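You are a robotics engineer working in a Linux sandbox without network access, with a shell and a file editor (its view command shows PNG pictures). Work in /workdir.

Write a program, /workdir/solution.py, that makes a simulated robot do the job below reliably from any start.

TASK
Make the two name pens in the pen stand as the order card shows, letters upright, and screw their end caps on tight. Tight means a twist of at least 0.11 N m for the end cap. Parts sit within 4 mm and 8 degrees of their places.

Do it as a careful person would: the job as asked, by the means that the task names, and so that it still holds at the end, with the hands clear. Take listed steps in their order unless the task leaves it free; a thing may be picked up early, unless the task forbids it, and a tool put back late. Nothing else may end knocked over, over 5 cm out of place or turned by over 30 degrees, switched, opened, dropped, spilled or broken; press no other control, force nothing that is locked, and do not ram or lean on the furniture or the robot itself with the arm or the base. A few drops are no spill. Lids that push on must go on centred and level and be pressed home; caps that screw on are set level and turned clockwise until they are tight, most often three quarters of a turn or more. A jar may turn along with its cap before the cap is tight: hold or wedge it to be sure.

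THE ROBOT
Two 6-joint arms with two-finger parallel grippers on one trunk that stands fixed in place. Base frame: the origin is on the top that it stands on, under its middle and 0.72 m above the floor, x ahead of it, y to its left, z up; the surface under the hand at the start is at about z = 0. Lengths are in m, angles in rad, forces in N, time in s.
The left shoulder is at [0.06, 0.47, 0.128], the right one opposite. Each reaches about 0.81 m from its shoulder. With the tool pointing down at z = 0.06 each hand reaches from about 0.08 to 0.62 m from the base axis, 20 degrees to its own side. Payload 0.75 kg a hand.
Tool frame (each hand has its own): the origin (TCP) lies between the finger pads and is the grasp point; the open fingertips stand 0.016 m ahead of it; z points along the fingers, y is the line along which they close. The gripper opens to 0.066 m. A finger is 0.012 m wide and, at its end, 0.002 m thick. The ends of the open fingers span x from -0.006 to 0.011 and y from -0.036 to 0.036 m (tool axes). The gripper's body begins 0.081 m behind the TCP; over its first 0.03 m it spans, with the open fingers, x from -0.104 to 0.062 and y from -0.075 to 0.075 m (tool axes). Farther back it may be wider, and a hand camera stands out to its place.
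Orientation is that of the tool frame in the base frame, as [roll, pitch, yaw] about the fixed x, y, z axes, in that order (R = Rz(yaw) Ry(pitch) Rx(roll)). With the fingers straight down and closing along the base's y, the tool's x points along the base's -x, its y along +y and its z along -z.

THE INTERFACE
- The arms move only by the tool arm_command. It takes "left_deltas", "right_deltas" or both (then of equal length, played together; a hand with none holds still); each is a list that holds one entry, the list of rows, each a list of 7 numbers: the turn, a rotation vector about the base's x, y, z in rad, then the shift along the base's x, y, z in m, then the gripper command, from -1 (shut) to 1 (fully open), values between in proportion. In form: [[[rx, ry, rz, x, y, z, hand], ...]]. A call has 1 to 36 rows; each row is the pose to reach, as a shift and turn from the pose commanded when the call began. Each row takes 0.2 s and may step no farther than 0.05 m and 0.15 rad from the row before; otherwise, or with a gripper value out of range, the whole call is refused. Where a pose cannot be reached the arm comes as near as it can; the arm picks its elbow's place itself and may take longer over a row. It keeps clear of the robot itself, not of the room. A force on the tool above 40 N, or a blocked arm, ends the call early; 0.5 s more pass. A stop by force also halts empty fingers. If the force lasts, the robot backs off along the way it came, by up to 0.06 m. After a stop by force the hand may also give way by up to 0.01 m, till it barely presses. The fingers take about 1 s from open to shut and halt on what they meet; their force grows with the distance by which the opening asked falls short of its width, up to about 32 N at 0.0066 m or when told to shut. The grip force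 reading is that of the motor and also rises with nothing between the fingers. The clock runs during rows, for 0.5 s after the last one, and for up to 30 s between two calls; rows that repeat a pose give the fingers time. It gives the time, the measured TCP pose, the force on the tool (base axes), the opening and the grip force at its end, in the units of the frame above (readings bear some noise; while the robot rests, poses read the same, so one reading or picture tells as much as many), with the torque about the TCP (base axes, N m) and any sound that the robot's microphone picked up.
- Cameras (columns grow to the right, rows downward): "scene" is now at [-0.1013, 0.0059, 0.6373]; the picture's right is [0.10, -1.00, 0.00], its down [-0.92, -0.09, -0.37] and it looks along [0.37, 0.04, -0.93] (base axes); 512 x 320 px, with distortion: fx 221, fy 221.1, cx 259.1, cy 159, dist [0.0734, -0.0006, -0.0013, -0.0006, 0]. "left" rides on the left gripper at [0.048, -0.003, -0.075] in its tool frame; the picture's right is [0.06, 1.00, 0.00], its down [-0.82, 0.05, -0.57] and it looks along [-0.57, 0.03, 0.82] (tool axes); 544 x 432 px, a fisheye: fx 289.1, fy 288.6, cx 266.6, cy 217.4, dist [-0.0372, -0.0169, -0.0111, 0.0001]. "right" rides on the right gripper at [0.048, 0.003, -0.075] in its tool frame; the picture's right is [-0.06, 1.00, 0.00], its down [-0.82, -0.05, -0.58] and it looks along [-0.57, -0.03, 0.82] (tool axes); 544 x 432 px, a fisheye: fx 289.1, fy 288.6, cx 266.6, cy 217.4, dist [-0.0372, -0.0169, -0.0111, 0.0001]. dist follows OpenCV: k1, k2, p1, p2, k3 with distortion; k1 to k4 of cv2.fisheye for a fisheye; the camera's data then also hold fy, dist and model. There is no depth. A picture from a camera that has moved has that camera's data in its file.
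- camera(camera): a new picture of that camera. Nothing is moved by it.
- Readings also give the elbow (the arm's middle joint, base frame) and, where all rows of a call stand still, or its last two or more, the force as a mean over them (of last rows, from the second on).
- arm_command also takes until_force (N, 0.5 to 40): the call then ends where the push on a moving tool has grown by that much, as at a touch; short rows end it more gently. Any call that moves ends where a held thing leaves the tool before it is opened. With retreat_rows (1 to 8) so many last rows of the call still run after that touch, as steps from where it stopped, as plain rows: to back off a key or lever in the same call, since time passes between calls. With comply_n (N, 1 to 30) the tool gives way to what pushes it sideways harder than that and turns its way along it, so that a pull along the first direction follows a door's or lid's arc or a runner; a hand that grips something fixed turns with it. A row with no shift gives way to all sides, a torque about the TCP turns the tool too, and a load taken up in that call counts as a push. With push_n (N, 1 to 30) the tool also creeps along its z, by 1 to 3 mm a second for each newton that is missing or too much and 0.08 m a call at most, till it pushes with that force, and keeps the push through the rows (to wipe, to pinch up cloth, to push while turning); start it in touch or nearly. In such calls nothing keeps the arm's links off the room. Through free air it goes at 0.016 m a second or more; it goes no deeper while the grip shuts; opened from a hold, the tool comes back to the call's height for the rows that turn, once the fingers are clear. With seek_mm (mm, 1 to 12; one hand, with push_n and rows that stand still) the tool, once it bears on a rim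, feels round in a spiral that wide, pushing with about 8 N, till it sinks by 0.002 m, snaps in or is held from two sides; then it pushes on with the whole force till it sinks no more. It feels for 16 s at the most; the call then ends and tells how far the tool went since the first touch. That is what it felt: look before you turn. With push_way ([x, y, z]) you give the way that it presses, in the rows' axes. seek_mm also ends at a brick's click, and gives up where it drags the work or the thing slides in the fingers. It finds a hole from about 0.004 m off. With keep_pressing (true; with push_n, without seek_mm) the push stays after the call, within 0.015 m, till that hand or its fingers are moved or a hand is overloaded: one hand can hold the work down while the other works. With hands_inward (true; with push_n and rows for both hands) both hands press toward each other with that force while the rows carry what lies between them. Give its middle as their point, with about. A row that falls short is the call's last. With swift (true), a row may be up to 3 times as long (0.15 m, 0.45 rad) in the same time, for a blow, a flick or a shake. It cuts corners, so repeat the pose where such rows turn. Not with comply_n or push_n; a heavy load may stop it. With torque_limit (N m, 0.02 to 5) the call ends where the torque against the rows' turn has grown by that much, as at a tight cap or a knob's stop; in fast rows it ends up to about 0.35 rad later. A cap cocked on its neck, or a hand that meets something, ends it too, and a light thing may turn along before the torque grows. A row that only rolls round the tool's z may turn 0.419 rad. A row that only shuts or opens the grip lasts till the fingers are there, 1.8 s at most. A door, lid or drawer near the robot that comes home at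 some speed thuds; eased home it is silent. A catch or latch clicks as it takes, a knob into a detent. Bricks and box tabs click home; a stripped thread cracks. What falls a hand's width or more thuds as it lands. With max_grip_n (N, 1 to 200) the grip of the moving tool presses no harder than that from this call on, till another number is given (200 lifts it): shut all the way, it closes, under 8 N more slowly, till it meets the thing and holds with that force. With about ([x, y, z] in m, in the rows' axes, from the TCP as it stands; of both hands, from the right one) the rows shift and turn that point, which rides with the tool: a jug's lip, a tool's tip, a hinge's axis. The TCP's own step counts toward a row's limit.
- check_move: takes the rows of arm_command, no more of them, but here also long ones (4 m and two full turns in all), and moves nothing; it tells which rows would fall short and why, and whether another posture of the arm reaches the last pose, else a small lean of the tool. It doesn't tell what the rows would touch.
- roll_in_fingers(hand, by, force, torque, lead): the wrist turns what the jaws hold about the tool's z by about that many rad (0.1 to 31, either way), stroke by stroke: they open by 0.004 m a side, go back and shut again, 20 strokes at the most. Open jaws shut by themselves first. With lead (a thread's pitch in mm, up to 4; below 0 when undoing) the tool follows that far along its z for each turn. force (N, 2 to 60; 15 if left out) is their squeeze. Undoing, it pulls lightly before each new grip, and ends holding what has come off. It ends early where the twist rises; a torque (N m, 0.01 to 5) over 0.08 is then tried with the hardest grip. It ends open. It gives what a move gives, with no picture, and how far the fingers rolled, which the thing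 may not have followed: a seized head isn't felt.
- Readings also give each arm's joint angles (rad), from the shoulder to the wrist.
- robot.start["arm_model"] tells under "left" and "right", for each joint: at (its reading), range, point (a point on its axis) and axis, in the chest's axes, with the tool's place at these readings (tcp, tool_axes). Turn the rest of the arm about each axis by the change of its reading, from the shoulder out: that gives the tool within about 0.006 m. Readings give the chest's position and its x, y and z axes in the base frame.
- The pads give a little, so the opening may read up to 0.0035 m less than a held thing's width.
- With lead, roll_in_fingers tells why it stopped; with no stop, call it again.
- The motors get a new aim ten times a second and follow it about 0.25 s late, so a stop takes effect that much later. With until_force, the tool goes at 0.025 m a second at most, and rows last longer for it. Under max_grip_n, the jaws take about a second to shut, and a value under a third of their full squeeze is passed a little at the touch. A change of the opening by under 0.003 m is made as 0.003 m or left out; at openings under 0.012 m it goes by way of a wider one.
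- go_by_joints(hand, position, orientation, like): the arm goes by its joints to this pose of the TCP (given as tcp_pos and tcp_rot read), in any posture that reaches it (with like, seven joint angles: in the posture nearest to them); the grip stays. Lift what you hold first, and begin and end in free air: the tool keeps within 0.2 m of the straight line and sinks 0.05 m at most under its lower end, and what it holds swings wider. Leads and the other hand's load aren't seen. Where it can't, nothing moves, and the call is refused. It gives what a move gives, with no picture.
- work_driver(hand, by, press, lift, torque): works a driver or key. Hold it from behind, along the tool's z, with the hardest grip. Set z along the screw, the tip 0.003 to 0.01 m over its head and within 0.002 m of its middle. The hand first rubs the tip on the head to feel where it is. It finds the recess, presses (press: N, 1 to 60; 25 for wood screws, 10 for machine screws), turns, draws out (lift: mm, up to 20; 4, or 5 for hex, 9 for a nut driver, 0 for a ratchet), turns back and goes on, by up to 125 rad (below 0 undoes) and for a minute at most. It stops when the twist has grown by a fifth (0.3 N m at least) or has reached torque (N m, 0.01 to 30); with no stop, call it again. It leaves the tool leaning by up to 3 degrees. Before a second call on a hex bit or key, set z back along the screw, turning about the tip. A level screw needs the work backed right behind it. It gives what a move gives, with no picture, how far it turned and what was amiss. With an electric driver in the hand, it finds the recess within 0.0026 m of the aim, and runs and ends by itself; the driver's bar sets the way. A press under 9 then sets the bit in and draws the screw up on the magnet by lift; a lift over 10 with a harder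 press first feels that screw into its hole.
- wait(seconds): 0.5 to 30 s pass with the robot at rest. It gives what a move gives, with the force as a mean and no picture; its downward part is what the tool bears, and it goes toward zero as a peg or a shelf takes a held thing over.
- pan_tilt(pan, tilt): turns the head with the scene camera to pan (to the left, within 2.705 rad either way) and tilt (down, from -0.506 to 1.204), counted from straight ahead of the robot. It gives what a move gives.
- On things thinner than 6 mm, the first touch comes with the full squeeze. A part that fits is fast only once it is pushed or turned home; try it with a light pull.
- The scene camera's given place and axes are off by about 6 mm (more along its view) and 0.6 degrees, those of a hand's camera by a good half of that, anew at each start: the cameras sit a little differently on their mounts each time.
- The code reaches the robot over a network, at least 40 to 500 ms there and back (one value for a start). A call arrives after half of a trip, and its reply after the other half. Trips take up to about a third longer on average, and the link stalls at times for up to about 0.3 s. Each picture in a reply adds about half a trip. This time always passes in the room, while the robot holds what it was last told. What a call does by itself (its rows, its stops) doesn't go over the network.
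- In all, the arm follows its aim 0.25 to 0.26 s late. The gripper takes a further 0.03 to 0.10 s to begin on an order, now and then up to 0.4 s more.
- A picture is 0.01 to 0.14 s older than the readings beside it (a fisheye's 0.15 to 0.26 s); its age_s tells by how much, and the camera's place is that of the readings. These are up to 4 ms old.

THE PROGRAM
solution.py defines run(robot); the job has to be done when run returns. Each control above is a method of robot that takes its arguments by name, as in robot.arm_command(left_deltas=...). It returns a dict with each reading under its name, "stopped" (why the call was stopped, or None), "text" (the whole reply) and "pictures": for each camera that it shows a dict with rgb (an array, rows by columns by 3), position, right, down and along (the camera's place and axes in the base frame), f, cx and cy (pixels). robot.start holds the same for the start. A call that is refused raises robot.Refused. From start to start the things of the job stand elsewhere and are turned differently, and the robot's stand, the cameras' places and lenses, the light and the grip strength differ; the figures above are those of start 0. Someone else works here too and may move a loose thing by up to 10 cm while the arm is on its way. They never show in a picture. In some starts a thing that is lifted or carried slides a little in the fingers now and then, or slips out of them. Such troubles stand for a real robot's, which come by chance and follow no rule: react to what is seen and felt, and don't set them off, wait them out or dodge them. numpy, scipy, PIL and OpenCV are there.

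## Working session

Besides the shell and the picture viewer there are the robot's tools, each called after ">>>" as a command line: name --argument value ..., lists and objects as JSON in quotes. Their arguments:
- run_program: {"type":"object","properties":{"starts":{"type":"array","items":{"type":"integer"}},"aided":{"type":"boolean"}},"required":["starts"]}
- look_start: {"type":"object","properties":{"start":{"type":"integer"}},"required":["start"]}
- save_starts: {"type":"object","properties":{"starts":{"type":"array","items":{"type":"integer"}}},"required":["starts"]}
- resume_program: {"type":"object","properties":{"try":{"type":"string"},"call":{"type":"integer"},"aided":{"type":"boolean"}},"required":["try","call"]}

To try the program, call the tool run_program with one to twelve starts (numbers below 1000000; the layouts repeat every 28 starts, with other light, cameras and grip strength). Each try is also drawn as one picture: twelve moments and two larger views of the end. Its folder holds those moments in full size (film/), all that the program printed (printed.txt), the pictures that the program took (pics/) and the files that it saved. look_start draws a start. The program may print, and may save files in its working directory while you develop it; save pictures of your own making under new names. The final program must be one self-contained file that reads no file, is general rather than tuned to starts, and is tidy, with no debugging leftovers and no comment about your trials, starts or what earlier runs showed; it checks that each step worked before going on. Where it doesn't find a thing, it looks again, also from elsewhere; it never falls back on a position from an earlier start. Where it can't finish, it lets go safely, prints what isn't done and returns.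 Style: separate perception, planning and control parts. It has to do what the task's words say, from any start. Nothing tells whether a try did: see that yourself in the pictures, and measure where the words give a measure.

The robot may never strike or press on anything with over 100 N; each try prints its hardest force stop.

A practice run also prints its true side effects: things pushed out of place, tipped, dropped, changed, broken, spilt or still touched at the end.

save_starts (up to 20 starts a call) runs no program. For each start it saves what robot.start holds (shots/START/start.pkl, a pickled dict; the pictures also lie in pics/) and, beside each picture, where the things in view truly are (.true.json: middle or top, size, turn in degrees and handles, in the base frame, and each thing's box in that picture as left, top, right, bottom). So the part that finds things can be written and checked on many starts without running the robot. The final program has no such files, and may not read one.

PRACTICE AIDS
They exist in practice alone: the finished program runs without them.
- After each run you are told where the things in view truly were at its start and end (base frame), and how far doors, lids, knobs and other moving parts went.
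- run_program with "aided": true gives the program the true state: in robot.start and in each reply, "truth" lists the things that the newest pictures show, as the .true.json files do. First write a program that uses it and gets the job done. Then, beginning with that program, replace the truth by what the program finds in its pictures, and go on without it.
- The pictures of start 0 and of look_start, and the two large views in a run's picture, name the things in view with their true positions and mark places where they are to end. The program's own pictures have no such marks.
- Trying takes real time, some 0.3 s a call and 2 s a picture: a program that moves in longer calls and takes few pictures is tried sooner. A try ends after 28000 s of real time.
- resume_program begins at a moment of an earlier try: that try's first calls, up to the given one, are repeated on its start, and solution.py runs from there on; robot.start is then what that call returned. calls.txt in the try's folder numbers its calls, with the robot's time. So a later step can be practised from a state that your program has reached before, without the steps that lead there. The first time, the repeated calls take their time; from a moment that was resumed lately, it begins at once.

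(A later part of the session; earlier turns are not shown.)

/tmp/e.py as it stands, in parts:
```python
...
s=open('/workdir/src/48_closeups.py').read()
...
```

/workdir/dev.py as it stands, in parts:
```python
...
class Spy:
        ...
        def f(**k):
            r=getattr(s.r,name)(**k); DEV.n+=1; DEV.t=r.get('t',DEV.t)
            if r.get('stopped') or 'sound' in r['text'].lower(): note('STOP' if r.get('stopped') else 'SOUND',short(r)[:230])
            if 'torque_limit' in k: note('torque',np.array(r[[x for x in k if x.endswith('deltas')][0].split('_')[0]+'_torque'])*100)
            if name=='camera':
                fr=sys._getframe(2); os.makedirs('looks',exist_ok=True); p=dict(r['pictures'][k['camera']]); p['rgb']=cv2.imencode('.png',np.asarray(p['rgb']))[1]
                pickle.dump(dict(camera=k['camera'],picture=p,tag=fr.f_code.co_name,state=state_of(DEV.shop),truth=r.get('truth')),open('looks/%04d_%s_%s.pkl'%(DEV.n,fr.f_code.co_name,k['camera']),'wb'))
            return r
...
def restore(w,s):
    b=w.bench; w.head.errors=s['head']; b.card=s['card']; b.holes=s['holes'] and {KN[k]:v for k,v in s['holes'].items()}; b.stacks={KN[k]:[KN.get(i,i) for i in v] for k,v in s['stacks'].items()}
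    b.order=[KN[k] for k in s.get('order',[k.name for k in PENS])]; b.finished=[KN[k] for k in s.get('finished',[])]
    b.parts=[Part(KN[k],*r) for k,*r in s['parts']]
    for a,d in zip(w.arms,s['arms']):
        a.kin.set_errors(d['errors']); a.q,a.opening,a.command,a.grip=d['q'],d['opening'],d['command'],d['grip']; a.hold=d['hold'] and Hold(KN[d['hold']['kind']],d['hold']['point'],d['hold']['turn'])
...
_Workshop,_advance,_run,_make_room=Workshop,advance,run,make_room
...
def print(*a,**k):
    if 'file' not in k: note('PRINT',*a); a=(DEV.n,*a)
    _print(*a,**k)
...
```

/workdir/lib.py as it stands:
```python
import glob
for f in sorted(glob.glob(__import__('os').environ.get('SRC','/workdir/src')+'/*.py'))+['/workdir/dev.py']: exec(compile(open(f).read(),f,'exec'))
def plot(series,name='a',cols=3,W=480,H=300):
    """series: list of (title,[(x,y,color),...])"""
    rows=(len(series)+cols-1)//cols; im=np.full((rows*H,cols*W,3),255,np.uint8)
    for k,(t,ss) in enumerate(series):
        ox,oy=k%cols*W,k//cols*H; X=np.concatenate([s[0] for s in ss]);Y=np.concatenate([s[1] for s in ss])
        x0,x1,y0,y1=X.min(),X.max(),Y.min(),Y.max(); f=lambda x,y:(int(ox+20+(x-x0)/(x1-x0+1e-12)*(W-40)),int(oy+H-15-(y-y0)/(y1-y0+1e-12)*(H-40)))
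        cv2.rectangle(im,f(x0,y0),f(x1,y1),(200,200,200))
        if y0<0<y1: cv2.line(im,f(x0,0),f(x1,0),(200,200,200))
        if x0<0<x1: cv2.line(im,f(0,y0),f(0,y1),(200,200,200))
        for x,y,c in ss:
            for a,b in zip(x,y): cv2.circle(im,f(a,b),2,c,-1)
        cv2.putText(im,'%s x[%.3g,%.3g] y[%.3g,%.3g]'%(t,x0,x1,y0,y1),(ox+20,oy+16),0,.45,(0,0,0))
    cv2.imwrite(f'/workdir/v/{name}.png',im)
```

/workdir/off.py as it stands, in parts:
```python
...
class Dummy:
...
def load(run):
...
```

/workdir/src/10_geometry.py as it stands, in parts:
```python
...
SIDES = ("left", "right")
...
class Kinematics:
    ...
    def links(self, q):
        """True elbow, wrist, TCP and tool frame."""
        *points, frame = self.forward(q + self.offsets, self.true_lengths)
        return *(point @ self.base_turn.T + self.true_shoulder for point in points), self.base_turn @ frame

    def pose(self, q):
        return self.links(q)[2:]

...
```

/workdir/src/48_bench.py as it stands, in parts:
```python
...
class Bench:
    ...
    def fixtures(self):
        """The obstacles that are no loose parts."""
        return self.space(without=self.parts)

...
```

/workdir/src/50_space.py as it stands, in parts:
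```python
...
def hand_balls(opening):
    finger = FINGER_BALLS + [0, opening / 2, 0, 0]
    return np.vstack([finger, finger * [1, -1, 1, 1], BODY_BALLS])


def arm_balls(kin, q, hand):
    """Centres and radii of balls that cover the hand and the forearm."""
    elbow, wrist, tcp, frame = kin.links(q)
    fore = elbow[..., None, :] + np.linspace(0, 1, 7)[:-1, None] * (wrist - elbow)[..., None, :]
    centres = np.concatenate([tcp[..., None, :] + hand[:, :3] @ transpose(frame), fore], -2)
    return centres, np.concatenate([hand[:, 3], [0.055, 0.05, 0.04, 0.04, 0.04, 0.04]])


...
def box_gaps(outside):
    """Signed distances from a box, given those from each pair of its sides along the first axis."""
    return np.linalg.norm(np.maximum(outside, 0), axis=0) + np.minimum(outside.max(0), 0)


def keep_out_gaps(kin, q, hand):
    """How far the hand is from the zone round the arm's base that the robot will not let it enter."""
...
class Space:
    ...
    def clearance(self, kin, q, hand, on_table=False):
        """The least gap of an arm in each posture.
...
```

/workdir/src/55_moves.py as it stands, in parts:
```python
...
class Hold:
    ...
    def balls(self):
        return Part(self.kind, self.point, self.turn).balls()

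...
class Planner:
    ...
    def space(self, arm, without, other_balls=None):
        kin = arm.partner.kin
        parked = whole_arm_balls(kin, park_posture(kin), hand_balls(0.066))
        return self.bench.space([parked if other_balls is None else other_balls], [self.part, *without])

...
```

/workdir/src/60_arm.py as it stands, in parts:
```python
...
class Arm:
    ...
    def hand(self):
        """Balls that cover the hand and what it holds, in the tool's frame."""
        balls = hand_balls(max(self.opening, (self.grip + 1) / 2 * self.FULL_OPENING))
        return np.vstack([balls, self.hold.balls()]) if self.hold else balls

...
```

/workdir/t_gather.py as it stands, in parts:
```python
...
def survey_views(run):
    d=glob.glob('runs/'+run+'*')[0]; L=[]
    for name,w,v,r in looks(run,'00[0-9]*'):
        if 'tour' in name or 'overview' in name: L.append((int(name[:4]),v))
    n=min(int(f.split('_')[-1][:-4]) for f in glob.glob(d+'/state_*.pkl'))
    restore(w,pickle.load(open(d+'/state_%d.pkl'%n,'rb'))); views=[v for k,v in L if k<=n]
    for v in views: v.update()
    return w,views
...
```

```bash
cd /workdir && tail -42 runs/065_start92/log.txt | cut -c1-220; sed -n 575,600p runs/065_start92/calls.txt | cut -c1-160; ls runs/065_start92/looks | tail -5; cat src/60_arm.py | sed -n 60,215p
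```

```text
530 stroke -0.65 0.0125 [ 2.  -1.7  2. ]
535 regrip 0.41 [-0.8  2.2  0.1]
538 STOP stopped in row 3 (left hand): the torque grew by the amount asked; the commanded pose is now the measured one
538 torque [-2.  7. -1.]
538 stroke -1.30 0.0128 [ 2.7 -1.3  2.1]
547 ===== purple pen purple pen t 793
547 plan purple pen right 1.7 [0.362, -0.318, 0.006] True
550 inspect purple pen 0.53 [ 0.6 -1.4  0. ] 0 [-0.3  1.   0. ]
552 inspect purple pen 0.54 [0.3 0.  0. ] 0 [-0.3  1.   0. ]
559 inspect purple pen 0.55 [-0.3  0.5  0. ] 0 [-0.3  1.   0. ]
560 grip 0.0114 [-1.2  1.   1.2]
569 barrel [ 0.5 -0.3 28.9] [ 0.4 -0.3  0. ] [ 0.5 -0.1 26.3]
572 barrel [-0.5 -0.4  9.2] [ 0.  -0.2  0. ] [-0.3 -0.8  9.1]
577 barrel [ 0.3 -0.2 -0.3] [ 0.3 -0.5  0. ] [-0.1  0.1  1.4]
578 dip [ 0.1 -0.6 -5.1]
580 in [  0.4   0.2 -23.4]
583 ===== purple pen yellow bead t 837
583 plan yellow bead right 1.0 [0.084, -0.137, 0.011] True
586 STOP stops so far: 1, the hardest at 51 N | stopped in row 8 (right hand): the force on the tool passed its limit at 51 N (the readings are from after the stop); the commanded pose is now the measured one
586 PRINT Trouble with the purple pen: stopped in row 8 (right hand): the force on the tool passed its limit at 51 N (the readings are from after the stop); the commanded pose is now the measured one
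586 ===== purple pen yellow bead t 844
586 plan yellow bead right 1.0 [0.19, -0.262, 0.011] True
588 STOP stops so far: 2, the hardest at 57 N | stopped in row 3 (right hand): the force on the tool passed its limit at 57 N (the readings are from after the stop); the commanded pose is now the measured one
588 PRINT Trouble with the purple pen: stopped in row 3 (right hand): the force on the tool passed its limit at 57 N (the readings are from after the stop); the commanded pose is now the measured one
588 ===== purple pen yellow bead t 846
588 plan yellow bead right 1.0 [0.19, -0.262, 0.011] True
590 STOP stops so far: 3, the hardest at 57 N | stopped in row 6 (right hand): the force on the tool passed its limit at 41 N (the readings are from after the stop); the commanded pose is now the measured one
590 PRINT Trouble with the purple pen: stopped in row 6 (right hand): the force on the tool passed its limit at 41 N (the readings are from after the stop); the commanded pose is now the measured one
590 ===== purple pen yellow bead t 849
590 plan yellow bead right 1.1 [0.084, -0.137, 0.011] True
592 STOP stops so far: 4, the hardest at 57 N | stopped in row 5 (right hand): the force on the tool passed its limit at 50 N (the readings are from after the stop); the commanded pose is now the measured one
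592 PRINT Trouble with the purple pen: stopped in row 5 (right hand): the force on the tool passed its limit at 50 N (the readings are from after the stop); the commanded pose is now the measured one
592 ===== purple pen yellow bead t 851
592 plan yellow bead right 1.2 [0.19, -0.262, 0.011] True
594 STOP stops so far: 5, the hardest at 57 N | stopped in row 3 (right hand): the force on the tool passed its limit at 46 N (the readings are from after the stop); the commanded pose is now the measured one
594 PRINT Trouble with the purple pen: stopped in row 3 (right hand): the force on the tool passed its limit at 46 N (the readings are from after the stop); the commanded pose is now the measured one
594 ===== purple pen yellow bead t 853
594 plan yellow bead right 1.2 [0.084, -0.137, 0.011] True
596 STOP stops so far: 6, the hardest at 57 N | stopped in row 5 (right hand): the force on the tool passed its limit at 43 N (the readings are from after the stop); the commanded pose is now the measured one
596 PRINT Trouble with the purple pen: stopped in row 5 (right hand): the force on the tool passed its limit at 43 N (the readings are from after the stop); the commanded pose is now the measured one
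599 PRINT Not done on the purple pen: yellow bead, letter bead T, letter bead O, letter bead O, letter bead S, yellow bead, end cap, tightening the cap
599 PRINT calls 599 t 862.1 real 1313
575 828.9 s arm_command
576 829.1 s camera
577 829.3 s camera
578 830.6 s arm_command
579 832.0 s arm_command
580 833.2 s arm_command
581 834.3 s arm_command
582 835.3 s arm_command
583 836.7 s arm_command
584 840.6 s arm_command
585 841.4 s go_by_joints
586 843.7 s arm_command
587 844.7 s go_by_joints
588 845.9 s arm_command
589 846.9 s go_by_joints
590 848.6 s arm_command
591 849.6 s go_by_joints
592 851.1 s arm_command
593 852.2 s go_by_joints
594 853.4 s arm_command
595 854.4 s go_by_joints
596 856.0 s arm_command
597 856.8 s go_by_joints
598 861.2 s arm_command
599 862.1 s go_by_joints
0569_measure_left.pkl
0571_measure_right.pkl
0572_measure_left.pkl
0576_measure_right.pkl
0577_measure_left.pkl

    # ---- state

    def take_readings(self, reply):
        frame = Rotation.from_euler("xyz", reply[self.side + "_tcp_rot"]).as_matrix()
        self.q = self.kin.read_joints(np.array(reply[self.side + "_tcp_pos"]), frame)
        self.opening = reply[self.side + "_grip_width"]

    def pose(self):
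        return self.kin.pose(self.q)

    def point(self, local):
        position, frame = self.pose()
        return position + frame @ local

    def camera_in_hand(self):
        return self.mount[0] + self.kin.errors[:3], self.mount[1] @ rotation(self.kin.errors[3:6])

    def camera_pose(self, q):
        (position, frame), (shift, turn) = self.kin.pose(q), self.camera_in_hand()
        return position + frame @ shift, frame @ turn

    def look(self):
        return View(self.robot.camera(camera=self.side)["pictures"][self.side], self.gain, self, self.q)

    def hand(self):
        """Balls that cover the hand and what it holds, in the tool's frame."""
        balls = hand_balls(max(self.opening, (self.grip + 1) / 2 * self.FULL_OPENING))
        return np.vstack([balls, self.hold.balls()]) if self.hold else balls

    def whole_balls(self, q=None):
        return whole_arm_balls(self.kin, self.q if q is None else q, self.hand())

    # ---- motion

    def send(self, rows, **options):
        rows = np.column_stack([rows, np.full(len(rows), self.grip)])
        try:
            reply = self.robot.arm_command(**{self.side + "_deltas": [rows.tolist()]}, **options)
        except self.robot.Refused as refusal:
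            self.command = None
            raise Stopped(refusal) from refusal
        self.take_readings(reply)
        self.partner.take_readings(reply)
        if reply["stopped"]:
            self.command = self.partner.command = None
            raise Stopped(reply["stopped"])
        if any("out of reach" in key for key in reply):
            self.command = None
            raise FellShort(f"the {self.side} arm fell short")

    def set_command(self, q):
        """Rows count from the commanded pose; only the robot's own joint move sets that outright."""
        position, frame = self.kin.read_pose(q)
        with suppress(self.robot.Refused):
            self.take_readings(self.robot.go_by_joints(
                hand=self.side, position=position.tolist(), orientation=Rotation.from_matrix(frame).as_euler("xyz").tolist(),
                like=np.insert(q * self.kin.signs, 2, 0).tolist()))
        self.command = q

    def known_command(self):
        if self.command is None:
            self.set_command(self.q - self.kin.sag(self.q))
        return self.command

    def play(self, commands, **options):
        """Command one posture per row."""
        for first in range(0, len(commands), 36):
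            part = np.array(commands[first:first + 36])
            (origin, frame), (positions, frames) = self.kin.read_pose(self.known_command()), self.kin.read_pose(part)
            self.send(np.column_stack([rotation_vector(frames @ frame.T), positions - origin]), **options)
            self.command = part[-1]

    def follow(self, chain, pace, rest=1):
        """Run along straight joint lines through these postures, at a share of full speed."""
        if not np.isfinite(chain).all():
            raise Trouble(f"the {self.side} arm cannot reach there")
        dense = np.vstack([joint_line(a, b, 0.002)[1:] for a, b in zip([self.q, *chain], chain)])
        ways = np.tanh(np.diff(dense, axis=0, prepend=[self.q]) / 0.0006)
        dense = np.vstack([self.known_command(), dense - self.kin.sag(dense) + self.FRICTION * ways])
        positions, frames = self.kin.read_pose(dense)
        steps = np.maximum(np.linalg.norm(np.diff(positions, axis=0), axis=1) / 0.045,
                           np.linalg.norm(rotation_vector(frames[1:] @ transpose(frames[:-1])), axis=1) / 0.135)
        steps = np.maximum(steps, np.abs(np.diff(dense, axis=0)).max(1) / 0.2)
        gone = np.concatenate([[0], np.cumsum(steps / pace + 1e-9)])
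        marks = np.linspace(0, gone[-1], int(gone[-1]) + 2)[1:]
        rows = np.column_stack([np.interp(marks, gone, joint) for joint in dense.T])
        self.play([*rows] + [rows[-1]] * rest)

    def glide(self, position, frame=None, pace=0.25):
        """Take the tool there on a straight line."""
        start, start_frame = self.pose()
        shares = np.linspace(0, 1, int(np.linalg.norm(position - start) / 0.012) + 2)[1:, None]
        turn = np.zeros(3) if frame is None else rotation_vector(frame @ start_frame.T)
        self.follow(self.kin.joints(start + shares * (position - start), rotation(shares * turn) @ start_frame), pace)

    def leave(self):
        """Go back out of a tight spot to the pose noted on the way in."""
        way_out, self.way_out = self.way_out, None
        if way_out:
            self.glide(*way_out, pace=0.4)

    def dip_way(self, point):
        """How a point of the tool moves, per unit of height, when the shoulder alone turns."""
        way = self.kin.jacobian(self.q, point)[:, 1]
        return way / way[2]

    def step(self, step):
        """A small step of some joints; the others are relaxed, so that friction holds them."""
        aim, kick = self.q - self.kin.sag(self.q) + self.bias + step, (self.FRICTION + self.drag) * np.sign(step)
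        self.play([aim + kick - step / 2] * int(np.abs(step).max() > 0.03) + [aim + kick] * 2 + [aim])

    def nudge(self, point, shift):
        """Move a point of the tool a little, by the wrist and the shoulder or else the elbow; learn from the result."""
        slopes = self.kin.jacobian(self.q, point)
        joints = [1, 3, 4] if abs(np.linalg.det(unit(slopes.T)[[1, 3, 4]])) > 0.4 else [2, 3, 4]
        step = np.zeros(6)
        step[joints] = np.linalg.solve(slopes[:, joints], shift)
        step *= np.abs(step) * np.linalg.norm(slopes, axis=0) > np.repeat([0.001, 0.00025], 3)
        step /= max(1.0, np.abs(step).max() / 0.05)
        expected = self.q + step
        self.step(step)
        short = 0.35 * np.clip(expected - self.q, -0.008, 0.008)
        self.bias = np.clip(self.bias + short, -0.012, 0.012)
        self.drag = np.clip(self.drag + short * np.sign(step), -self.FRICTION / 2, 0.012)

    def aside(self, point, goal):
        """By how much a dip would take a point of the tool past the goal."""
        miss = goal - self.point(point)
        return np.linalg.norm(miss - miss[2] * self.dip_way(point))

    def centre(self, point, goal, tolerance, hover=0.0, tries=10):
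        """Bring a point of the tool to hover over the goal, on the line along which it dips."""
        for _ in range(tries):
            miss = goal + hover * self.dip_way(point) - self.point(point)
            if self.aside(point, goal) < tolerance and abs(miss[2]) < 0.0015:
                return
            self.nudge(point, miss)

    def dip(self, point, depth):
        """Lower a point of the tool by the shoulder alone."""
        self.step(np.eye(6)[1] * np.clip(-depth / self.kin.jacobian(self.q, point)[2, 1], -0.08, 0.08))

    def twist(self, angle, step=0.4, **options):
        """Turn the wrist to this angle."""
        start = self.known_command()
        shares = np.linspace(0, 1, int(abs(angle - start[5]) / step) + 2)[1:, None]
        self.play(start + shares * np.eye(6)[5] * (angle - start[5]), **options)

    def ask_opening(self, opening):
        """The fingers go there with the next move."""
        self.grip = float(np.clip(2 * opening / self.FULL_OPENING - 1, -1, 1))

    def set_opening(self, opening):
        self.ask_opening(opening)
        self.send(np.zeros((1, 6)))
```

View /workdir/runs/065_start92/film.png

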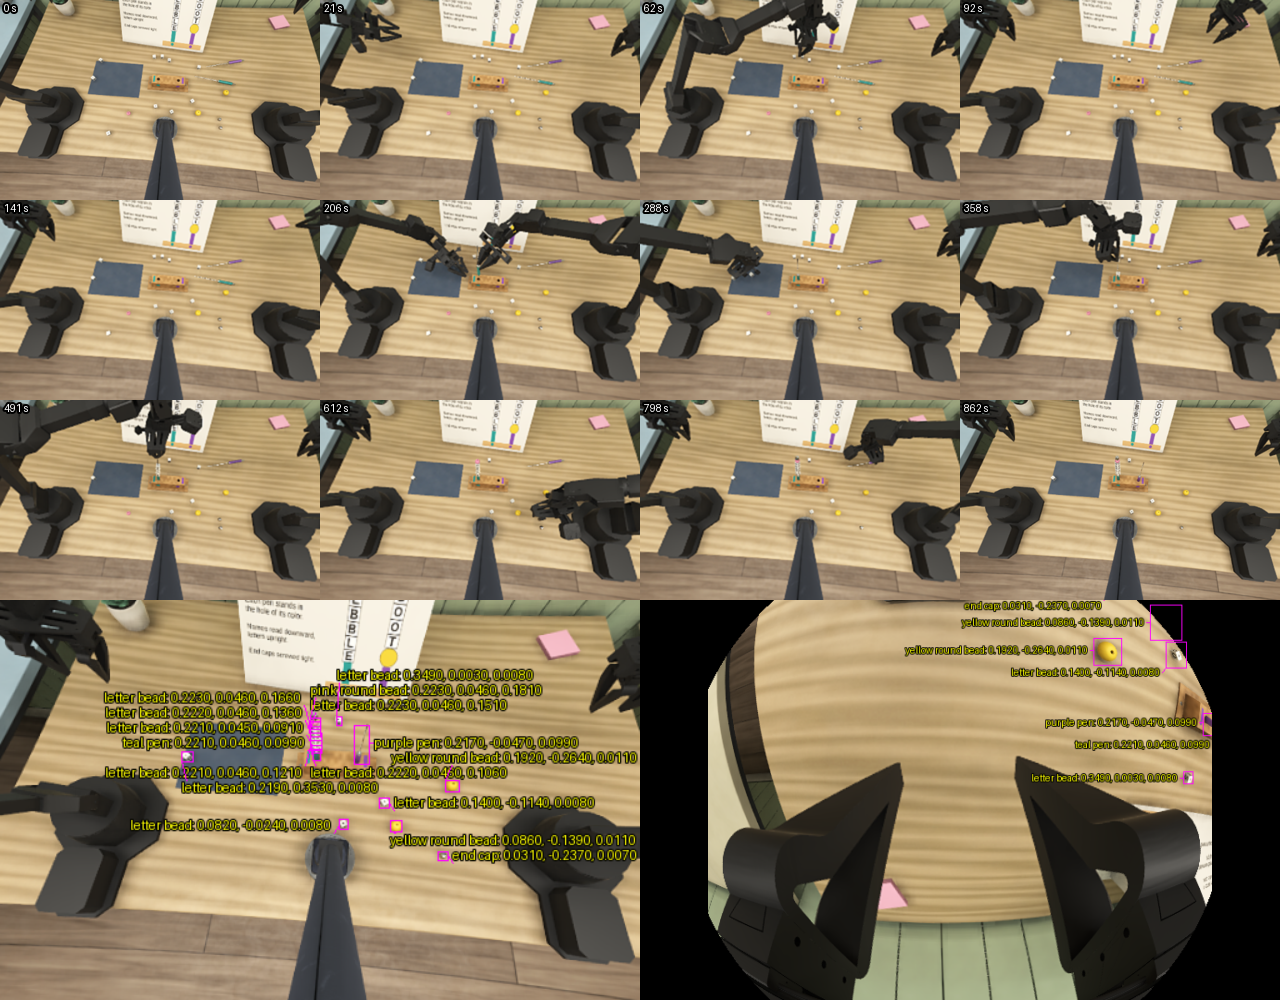

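```bash
cd /workdir && cat src/50_space.py | sed -n 1,150p; cat > t_92.py <<'EOF'
from off import *
from lib import _Workshop
run='/workdir/runs/065_start92'
w=_Workshop(Dummy(pickle.load(open(run+'/start.pkl','rb'))))
np.set_printoptions(precision=3)
import re
for n in (583,586,588,590,592,594):
    restore(w,pickle.load(open(run+'/state_%d.pkl'%n,'rb'))); a=w.arms[1]; el,wr,tcp,f=a.kin.links(a.q)
    print(n,'q',a.q,'tcp',tcp,'z',f[:,2],'x',f[:,0],'wrist',wr,'clear %.3f'%w.space(a).clearance(a.kin,a.q[None],a.hand())[0])
print(w.bench.holes.values())
EOF
python3 t_92.py
```

```text
# ============================================================================
# Planning
# ============================================================================

# Balls (x, y, z, radius in mm, tool frame) that cover a finger and the hand's body.
FINGER_BALLS = 1e-3 * np.array([
    [1, 1.5, 13.5, 2.5], [4, 1.5, 13.5, 2.5], [7, 1.5, 13.5, 2.5], [-1, 3, 6, 4.5], [8, 3, 6, 4.5],
    [-2, 5, -4, 7], [9, 5, -4, 7], [-6, 9, -19, 10], [11, 9, -19, 10],
    [-10, 14, -40, 15], [14, 14, -40, 15], [-10, 14, -62, 18], [14, 14, -62, 18]])
BODY_BALLS = 1e-3 * np.array(
    [[x, y, -92, 21] for x in (-14, 12) for y in (-62, -31, 0, 31, 62)]
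    + [[51, 0, -84, 16], [42, 0, -112, 24], [-82, -10, -108, 28], [-82, 10, -108, 28], [-48, 0, -122, 26],
       [0, 0, -130, 42], [0, 0, -165, 38], [0, 0, -200, 38]])


def hand_balls(opening):
    finger = FINGER_BALLS + [0, opening / 2, 0, 0]
    return np.vstack([finger, finger * [1, -1, 1, 1], BODY_BALLS])


def arm_balls(kin, q, hand):
    """Centres and radii of balls that cover the hand and the forearm."""
    elbow, wrist, tcp, frame = kin.links(q)
    fore = elbow[..., None, :] + np.linspace(0, 1, 7)[:-1, None] * (wrist - elbow)[..., None, :]
    centres = np.concatenate([tcp[..., None, :] + hand[:, :3] @ transpose(frame), fore], -2)
    return centres, np.concatenate([hand[:, 3], [0.055, 0.05, 0.04, 0.04, 0.04, 0.04]])


def whole_arm_balls(kin, q, hand):
    """An arm as an obstacle for the other."""
    return np.vstack([np.column_stack(arm_balls(kin, q, hand)), balls_along(kin.shoulder, kin.links(q)[0], 0.055)])


def park_posture(kin):
    yaw = -0.1 * np.sign(kin.shoulder[1])
    return kin.read_joints(kin.shoulder + 0.21 * level(yaw) + 0.08 * UP, tool_frame(yaw, 0.0))


def balls_along(a, b, radius):
    count = int(np.linalg.norm(np.subtract(b, a)) / max(radius, 0.004)) + 2
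    return np.column_stack([np.linspace(a, b, count), np.full(count, radius)])


def box_gaps(outside):
    """Signed distances from a box, given those from each pair of its sides along the first axis."""
    return np.linalg.norm(np.maximum(outside, 0), axis=0) + np.minimum(outside.max(0), 0)


def keep_out_gaps(kin, q, hand):
    """How far the hand is from the zone round the arm's base that the robot will not let it enter."""
    tcp, frame = kin.read_pose(q)
    centres = tcp[..., None, :] + hand[:, :3] @ transpose(frame)
    radius = np.minimum(0.103 + 0.45 * centres[..., 2], 0.116)
    outside = np.stack([np.linalg.norm((centres - kin.shoulder)[..., :2], axis=-1) - radius, centres[..., 2] - 0.086])
    return box_gaps(outside) - hand[:, 3]


@dataclass
class Space:
    """What an arm must keep clear of, besides the table."""
    balls: np.ndarray      # x, y, z, radius
    columns: np.ndarray    # x, y, radius, top
    boxes: list            # centre, axes, half sizes

    def gaps(self, centres, radii, floor=0.0):
        """The least gap for each set of balls; floor is the height at which each meets the table."""
        flat = centres.reshape(-1, 3)
        outside = np.stack([cdist(flat[:, :2], self.columns[:, :2]) - self.columns[:, 2], flat[:, 2:] - self.columns[:, 3]])
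        gap = box_gaps(outside).min(1)
        for centre, axes, half in self.boxes:
            gap = np.minimum(gap, box_gaps((np.abs((flat - centre) @ axes) - half).T))
        low, high = flat.min(0, initial=np.inf) - 0.15, flat.max(0, initial=-np.inf) + 0.15
        near = self.balls[((self.balls[:, :3] > low) & (self.balls[:, :3] < high)).all(1)]
        if len(near):
            gap = np.minimum(gap, (cdist(flat, near[:, :3]) - near[:, 3]).min(1))
        return (np.minimum(gap.reshape(centres.shape[:-1]), centres[..., 2] - floor) - radii).min(-1)

    def clearance(self, kin, q, hand, on_table=False):
        """The least gap of an arm in each posture.

        on_table lets the fingertips come down to the table and, if need be, try the rim of the keep-out zone.
        """
        centres, radii = arm_balls(kin, q, hand)
        daring = on_table & (radii < 0.012)
        elbow = centres[..., len(hand), :]
        upper_arm = segment_gaps(kin.shoulder, elbow, centres[..., :len(hand), :])[0] - hand[:, 3] - 0.04
        keep_out = keep_out_gaps(kin, q, hand)
        keep_out = np.where(daring[:len(hand)], np.maximum(keep_out, 0.0024 + keep_out / 8), keep_out)
        return np.minimum(self.gaps(centres, radii, -0.03 * daring), np.minimum(upper_arm, keep_out).min(-1))


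JOINT_LEVERS = np.array([0.5, 0.5, 0.4, 0.15, 0.2, 0.1])


def joint_line(a, b, step=0.015):
    return np.linspace(a, b, int(np.abs(b - a) @ JOINT_LEVERS / step) + 2)


def find_route(kin, hand, space, start, goal, rng, margin=0.03):
    """A short chain of postures whose straight joint lines are free, or None.

    The margin is asked for in full only away from the two ends.
    """
    ends = np.array([start, goal])
    (end_places, end_frames), end_gaps = kin.pose(ends), space.clearance(kin, ends, hand)

    def free(q):
        away = np.maximum(cdist(kin.pose(q)[0], end_places) - 0.01, 0)
        return space.clearance(kin, q, hand) >= np.minimum(margin, (end_gaps - 0.003 + 0.15 * away).min(1))

    def with_free(nodes, extra):
        extra = np.clip(extra[np.isfinite(extra).all(1)], kin.low, kin.high)
        return np.vstack([nodes, extra[free(extra)][:25]])

    lifted = kin.joints(end_places + np.array([0.05, 0.1, 0.17, 0.25])[:, None, None] * UP, end_frames).reshape(-1, 6)
    nodes, known = with_free(ends, np.vstack([lifted, park_posture(kin)])), {}
    for spread in (0.0, 0.05, 0.1, 0.03, 0.2, 0.1, 0.3, 0.4):
        if spread:
            first, second = rng.choice(nodes[:10], (2, 120))
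            between = first + rng.uniform(0, 1, (120, 1)) * (second - first)
            nodes = with_free(nodes, between + rng.normal(0, spread, (120, 6)) / (JOINT_LEVERS + 0.2))
        cost = cdist(nodes * JOINT_LEVERS, nodes * JOINT_LEVERS) + 0.03
        cost += 2 * spread * cost ** 2
        for _ in range(80):
            for (i, j), is_free in known.items():
                if not is_free:
                    cost[i, j] = cost[j, i] = 0
            before = dijkstra(cost, indices=0, return_predecessors=True)[1]
            if before[1] < 0:
                break
            chain = [1]
            while chain[0]:
                chain.insert(0, before[chain[0]])
            for edge in zip(chain, chain[1:]):
                if edge not in known:
                    known[edge] = free(joint_line(*nodes[list(edge)])).all()
                if not known[edge]:
                    break
            else:
                return nodes[chain]
    return None


def sight_postures(arm, target, rng, azimuth, elevation, distance, off_axis=0.55, count=6000):
    """Random postures whose camera sees the target from within these ranges."""
    azimuths, elevations, distances = (rng.uniform(*span, count) for span in (azimuth, elevation, distance))
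    outward = level(azimuths) * np.cos(elevations)[:, None] + UP * np.sin(elevations)[:, None]
    facing = axis_turn(2, azimuths) @ axis_turn(1, -np.pi / 2 - elevations) @ axis_turn(2, rng.uniform(-np.pi, np.pi, count))
0 583 q [ 0.737  0.606  1.522  0.916  1.533 -2.2  ] tcp [ 0.266 -0.071  0.085] z [-0.756  0.432 -0.492] x [ 0.434 -0.233 -0.87 ] wrist [ 0.416 -0.157  0.183] clear -0.020
0 586 q [ 0.922  0.337  1.456  0.722  1.635 -2.02 ] tcp [ 0.199 -0.069  0.193] z [-0.692  0.247 -0.679] x [ 0.667 -0.141 -0.732] wrist [ 0.337 -0.119  0.328] clear -0.012
0 588 q [ 0.919  0.251  1.582  0.724  1.492 -2.113] tcp [ 0.198 -0.073  0.188] z [-0.624  0.338 -0.704] x [ 0.721 -0.098 -0.686] wrist [ 0.322 -0.14   0.328] clear -0.011
0 590 q [ 0.952  0.2    1.607  0.677  1.423 -1.776] tcp [ 0.192 -0.07   0.193] z [-0.558  0.358 -0.749] x [ 0.643 -0.384 -0.663] wrist [ 0.303 -0.141  0.342] clear -0.008
0 592 q [ 0.982  0.173  1.6    0.612  1.37  -1.505] tcp [ 0.194 -0.066  0.197] z [-0.483  0.368 -0.794] x [ 0.548 -0.58  -0.602] wrist [ 0.29  -0.139  0.355] clear -0.007
0 594 q [ 0.978  0.106  1.715  0.642  1.228 -1.631] tcp [ 0.195 -0.067  0.192] z [-0.421  0.458 -0.783] x [ 0.598 -0.509 -0.619] wrist [ 0.279 -0.158  0.348] clear -0.005
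0 dict_values([array([0.217, 0.047, 0.046]), array([ 0.217, -0.043,  0.046])])
```

```bash
cd /workdir && cat >> t_92.py <<'EOF'
restore(w,pickle.load(open(run+'/state_583.pkl','rb'))); a=w.arms[1]; print('card',w.bench.card)
def per(sp,q,hand):
    c,r=arm_balls(a.kin,q,hand); out=[]
    for k,col in enumerate(sp.columns):
        g=box_gaps(np.stack([np.linalg.norm(c[:,:2]-col[:2],axis=1)-col[2],c[:,2]-col[3]]))-r; out.append((g.min(),'col',col,g.argmin()))
    for b in sp.boxes:
        g=box_gaps((np.abs((c-b[0])@b[1])-b[2]).T)-r; out.append((g.min(),'box',b[0],g.argmin()))
    g=cdist(c,sp.balls[:,:3])-sp.balls[:,3]-r[:,None]; out.append((g.min(),'ball',sp.balls[g.min(0).argmin()],g.min(1).argmin()))
    return ' | '.join('%.3f %s %s #%d'%x for x in sorted(out,key=lambda x:x[0])[:2])
print(per(w.bench.space(),a.q,a.hand()))
f=open(run+'/plays.pkl','rb')
while True:
    try: n,side,fn,q,c,cmd,q2,h=pickle.load(f)
    except EOFError: break
    if n>=560 and side=='right': print(n,fn,len(cmd),a.kin.pose(q2)[0],per(w.bench.space(),q2,hand_balls(.03)))
EOF
python3 t_92.py | tail -18; sed -n 150,224p src/50_space.py
```

```text
0 590 q [ 0.952  0.2    1.607  0.677  1.423 -1.776] tcp [ 0.192 -0.07   0.193] z [-0.558  0.358 -0.749] x [ 0.643 -0.384 -0.663] wrist [ 0.303 -0.141  0.342] clear -0.008
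0 592 q [ 0.982  0.173  1.6    0.612  1.37  -1.505] tcp [ 0.194 -0.066  0.197] z [-0.483  0.368 -0.794] x [ 0.548 -0.58  -0.602] wrist [ 0.29  -0.139  0.355] clear -0.007
0 594 q [ 0.978  0.106  1.715  0.642  1.228 -1.631] tcp [ 0.195 -0.067  0.192] z [-0.421  0.458 -0.783] x [ 0.598 -0.509 -0.619] wrist [ 0.279 -0.158  0.348] clear -0.005
0 dict_values([array([0.217, 0.047, 0.046]), array([ 0.217, -0.043,  0.046])])
0 card (array([0.43 , 0.048, 0.   ]), np.float64(-0.10471975511965978))
0 -0.020 box [0.507 0.04  0.129] #43 | 0.026 box [0.217 0.002 0.   ] #2
0 561 glide 4 [ 0.356 -0.297  0.056] 0.036 box [0.507 0.04  0.129] #26 | 0.115 box [0.217 0.002 0.   ] #39
0 563 travel 23 [ 0.227 -0.049  0.147] 0.006 col [ 0.217 -0.043  0.007  0.196] #13 | 0.031 box [0.507 0.04  0.129] #43
0 567 glide 3 [ 0.227 -0.048  0.128] 0.007 col [ 0.217 -0.043  0.007  0.196] #0 | 0.027 box [0.507 0.04  0.129] #43
0 570 glide 3 [ 0.226 -0.049  0.108] 0.006 col [ 0.217 -0.043  0.007  0.196] #13 | 0.024 box [0.507 0.04  0.129] #43
0 573 step_spy 3 [ 0.227 -0.049  0.1  ] 0.007 col [ 0.217 -0.043  0.007  0.196] #13 | 0.022 box [0.507 0.04  0.129] #43
0 574 step_spy 3 [ 0.227 -0.048  0.1  ] 0.006 col [ 0.217 -0.043  0.007  0.196] #0 | 0.022 box [0.507 0.04  0.129] #43
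0 575 step_spy 3 [ 0.227 -0.048  0.1  ] 0.007 col [ 0.217 -0.043  0.007  0.196] #0 | 0.022 box [0.507 0.04  0.129] #43
0 578 step_spy 3 [ 0.227 -0.048  0.094] 0.007 col [ 0.217 -0.043  0.007  0.196] #13 | 0.020 box [0.507 0.04  0.129] #43
0 579 glide 4 [ 0.227 -0.049  0.083] 0.006 col [ 0.217 -0.043  0.007  0.196] #13 | 0.019 box [0.507 0.04  0.129] #43
0 580 glide 3 [ 0.227 -0.048  0.076] 0.007 col [ 0.217 -0.043  0.007  0.196] #13 | 0.014 box [0.217 0.002 0.   ] #2
0 583 glide 4 [ 0.266 -0.071  0.085] -0.020 box [0.507 0.04  0.129] #43 | 0.026 box [0.217 0.002 0.   ] #2
0 598 travel 19 [ 0.267 -0.444  0.212] 0.138 col [ 0.06  -0.47   0.058  0.18 ] #36 | 0.171 col [ 0.06  -0.47   0.07   0.086] #15
    facing = axis_turn(2, azimuths) @ axis_turn(1, -np.pi / 2 - elevations) @ axis_turn(2, rng.uniform(-np.pi, np.pi, count))
    aside = np.column_stack([rng.uniform(-off_axis, off_axis, (count, 2)), np.zeros(count)])
    tools = facing @ rotation(aside) @ arm.mount[1].T
    q = arm.kin.joints(target + outward * distances[:, None] - tools @ arm.mount[0], tools)
    return q[arm.kin.room(q) > 0.05]


def segment_gaps(start, end, points):
    """How far sets of points are from line segments, and how far along these."""
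    line, offset = end - start, points - np.asarray(start)[..., None, :]
    share = np.clip(np.einsum("...bi,...i->...b", offset, line) / (line * line).sum(-1)[..., None], 0, 1)
    return np.linalg.norm(offset - share[..., None] * line[..., None, :], axis=-1), share


def sight_gaps(cameras, target, centres, radii):
    """How far, seen at the target, the lines of sight pass by sets of balls."""
    gaps, share = segment_gaps(cameras, target, centres)
    return ((gaps - radii) / np.maximum(share, 0.3)).min(-1)


def in_sight(arm, q, points):
    """For each posture and point: whether the camera frames it, clear of the open fingers."""
    (camera, axes), (tcp, tool) = arm.camera_pose(q), arm.kin.pose(q)
    framed = arm.lens.holds(arm.lens.pixels((points - camera[:, None]) @ axes), 20)
    fingers = hand_balls(arm.opening)[:2 * len(FINGER_BALLS)]
    return framed & (sight_gaps(arm.mount[0], (points - tcp[:, None]) @ tool, fingers[:, :3], fingers[:, 3]) > 0.01)


def survey_postures(arm, space, marks, cells, rng, count):
    """Postures that between them show these cells of the table and tell most about the arm's errors."""
    q = np.vstack([sight_postures(arm, target, rng, (-np.pi, np.pi), (0.7, 1.4), (0.16, 0.32), count=60)
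                   for target in np.vstack([marks, cells[::3]])])
    q = q[arm.kin.pose(q)[1][:, 2, 2] < -0.45]
    q = rng.permutation(q[space.clearance(arm.kin, q, hand_balls(arm.FULL_OPENING)) > 0.06])[:400]
    if not len(q):
        return []
    cameras = arm.camera_pose(q)[0]
    covers = in_sight(arm, q, cells) & (cdist(cameras, cells) < 0.36)
    distances = cdist(cameras, marks)
    sharpness = in_sight(arm, q, marks) / (0.0003 + 0.002 * distances ** 0.5 * (1 + distances ** 2 / 0.2))

    def lines(errors):
        arm.kin.set_errors(errors)
        position, frame = arm.camera_pose(q)
        return unit((marks - position[:, None]) @ frame) * sharpness[..., None]

    errors = arm.kin.errors
    slopes = np.stack([lines(errors + 0.01 * step) for step in np.diag(Kinematics.ERROR_SPREAD)], -1)
    slopes = (slopes - lines(errors)[..., None]).reshape(len(q), -1, len(errors)) / 0.01
    gains = transpose(slopes) @ slopes
    known, worth, chosen = np.eye(len(errors)), np.full(len(cells), 25 / len(cells)), []
    for _ in range(count):
        chosen.append(np.argmax(np.linalg.slogdet(known + gains)[1] + covers @ worth))
        known, worth = known + gains[chosen[-1]], worth * np.where(covers[chosen[-1]], 0.5, 1)
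    tour, left = [arm.q], list(q[np.unique(chosen)])
    while left:
        tour.append(left.pop(int(np.argmin(np.abs(np.array(left) - tour[-1]).max(1)))))
    return tour[1:]


def witness_posture(arm, space, target, way, rng):
    """A posture whose camera looks at the target from the side of a heading, or None."""
    q = np.vstack([sight_postures(arm, target, rng, way + side * np.pi / 2 + np.array([-0.85, 0.85]), (0.1, 0.8), (0.11, 0.32))
                   for side in (1, -1)])
    q = q[in_sight(arm, q, target + np.outer([0, 0.025], UP)).all(1)]
    lines = arm.camera_pose(q)[0] - target
    order = np.argsort(np.linalg.norm(lines, axis=1) + 0.15 * np.abs(np.cos(heading(lines) - way)))
    for batch in np.array_split(order, len(order) // 300 + 1):
        if len(batch):
            sight = target + 0.012 * UP + np.linspace(0.035, 0.3, 50)[:, None] * unit(lines[batch])[:, None]
            radii = np.where(np.linspace(0.035, 0.3, 50) < np.linalg.norm(lines[batch], axis=1)[:, None], 0.008, -1.0)
            good = (space.clearance(arm.kin, q[batch], arm.hand()) > 0.02) & (space.gaps(sight, radii) > 0)
            if good.any():
                return q[batch][good][0]
    return None
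```

```bash
cd /workdir && cat > t_neg.py <<'EOF'
from off import *
from lib import _Workshop
from collections import Counter
np.set_printoptions(precision=3)
def per(a,sp,q,hand):
    c,r=arm_balls(a.kin,q,hand); out=[]
    for k,col in enumerate(sp.columns):
        g=box_gaps(np.stack([np.linalg.norm(c[:,:2]-col[:2],axis=1)-col[2],c[:,2]-col[3]]))-r; out.append((g.min(),'col%.3f'%col[2],g.argmin()))
    for k,b in enumerate(sp.boxes):
        g=box_gaps((np.abs((c-b[0])@b[1])-b[2]).T)-r; out.append((g.min(),'box%d'%k,g.argmin()))
    g=cdist(c,sp.balls[:,:3])-sp.balls[:,3]-r[:,None]; out.append((g.min(),'post',g.min(1).argmin()))
    g=keep_out_gaps(a.kin,q,hand); out.append((g.min(),'keep',g.argmin()))
    return min(out,key=lambda x:x[0])
tot=0
for run in sorted(glob.glob('runs/06[1245]_*')):
    w=_Workshop(Dummy(pickle.load(open(run+'/start.pkl','rb'))))
    ns=sorted(int(s.split('_')[-1][:-4]) for s in glob.glob(run+'/state_*')); cur=None; f=open(run+'/plays.pkl','rb'); out=[]
    while True:
        try: n,side,fn,q,c,cmd,q2,h=pickle.load(f)
        except EOFError: break
        if fn!='travel' or n<=ns[0]: continue
        k=max(x for x in ns if x<n)
        if k!=cur: restore(w,pickle.load(open(run+'/state_%d.pkl'%k,'rb'))); cur=k
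        a=w.arms[SIDES.index(side)]; sp=w.bench.fixtures(); tot+=1
        for tag,x in (('from',q),('to',q2)):
            g=per(a,sp,x,hand_balls(.034))
            if g[0]<.002: out.append('%d %s %.0f %s#%d'%(n,tag,g[0]*1e3,g[1],g[2]))
    if out: print(run[5:],out)
print(tot)
EOF
python3 t_neg.py
```

```text
0 061_start55 ['119 from -5 post#43', '421 from 2 box4#15', '460 from -18 post#43']
0 061_start56 ['477 from -10 box3#43']
0 061_start57 ['129 from -2 post#43', '438 from 1 box4#15', '497 from -19 post#43']
0 061_start58 ['121 from 1 post#43', '443 from 2 box4#15', '476 from -1 post#43']
0 061_start59 ['498 from 1 box4#2']
0 061_start60 ['477 from 1 box4#15', '520 from -9 post#43']
0 061_start61 ['544 from -7 post#43']
0 061_start62 ['457 from 2 box4#15', '508 from -19 post#43']
0 061_start63 ['126 from -9 post#49', '476 from 1 box4#2', '527 from -12 post#43']
0 061_start64 ['525 from -22 box3#43']
0 061_start65 ['518 from 2 box4#2']
0 061_start66 ['124 from -4 post#43', '463 from 2 box4#15', '503 from -3 post#43']
0 062_start109 ['483 from 1 box4#15']
0 062_start67 ['130 from -6 box3#43', '474 from 2 box4#2']
0 062_start68 ['515 from 1 box4#2']
0 062_start69 ['496 from 1 box4#2']
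0 062_start70 ['556 from 1 box4#2']
0 062_start72 ['155 from 1 post#49', '520 from 1 box4#15', '568 from -26 post#43']
0 062_start73 ['497 from 1 box4#2']
0 062_start74 ['446 from 2 box4#2', '481 from -9 post#43']
0 062_start75 ['599 from 1 box4#15', '635 from -7 post#43']
0 062_start86 ['432 from 2 box4#15', '465 from -1 post#43']
0 062_start90 ['421 from 1 box4#15', '463 from -16 post#43']
0 064_start77 ['477 from 1 box4#15']
0 065_start100 ['492 from -28 post#43']
0 065_start101 ['457 from 1 box4#2']
0 065_start102 ['601 from 2 box4#2', '640 from -8 post#43']
0 065_start91 ['134 from -10 post#43', '505 from 1 box4#2', '558 from -10 post#43']
0 065_start92 ['598 from -5 col0.007#18']
0 065_start93 ['588 from 2 box4#2']
0 065_start94 ['124 from -3 post#43', '448 from 2 box4#15', '496 from -6 post#43']
0 065_start95 ['141 from -14 box3#43', '480 from 1 box4#2']
0 065_start96 ['482 from 2 box4#15']
0 065_start97 ['502 from 1 box4#2']
0 065_start98 ['475 from 1 box4#2']
0 2069
```

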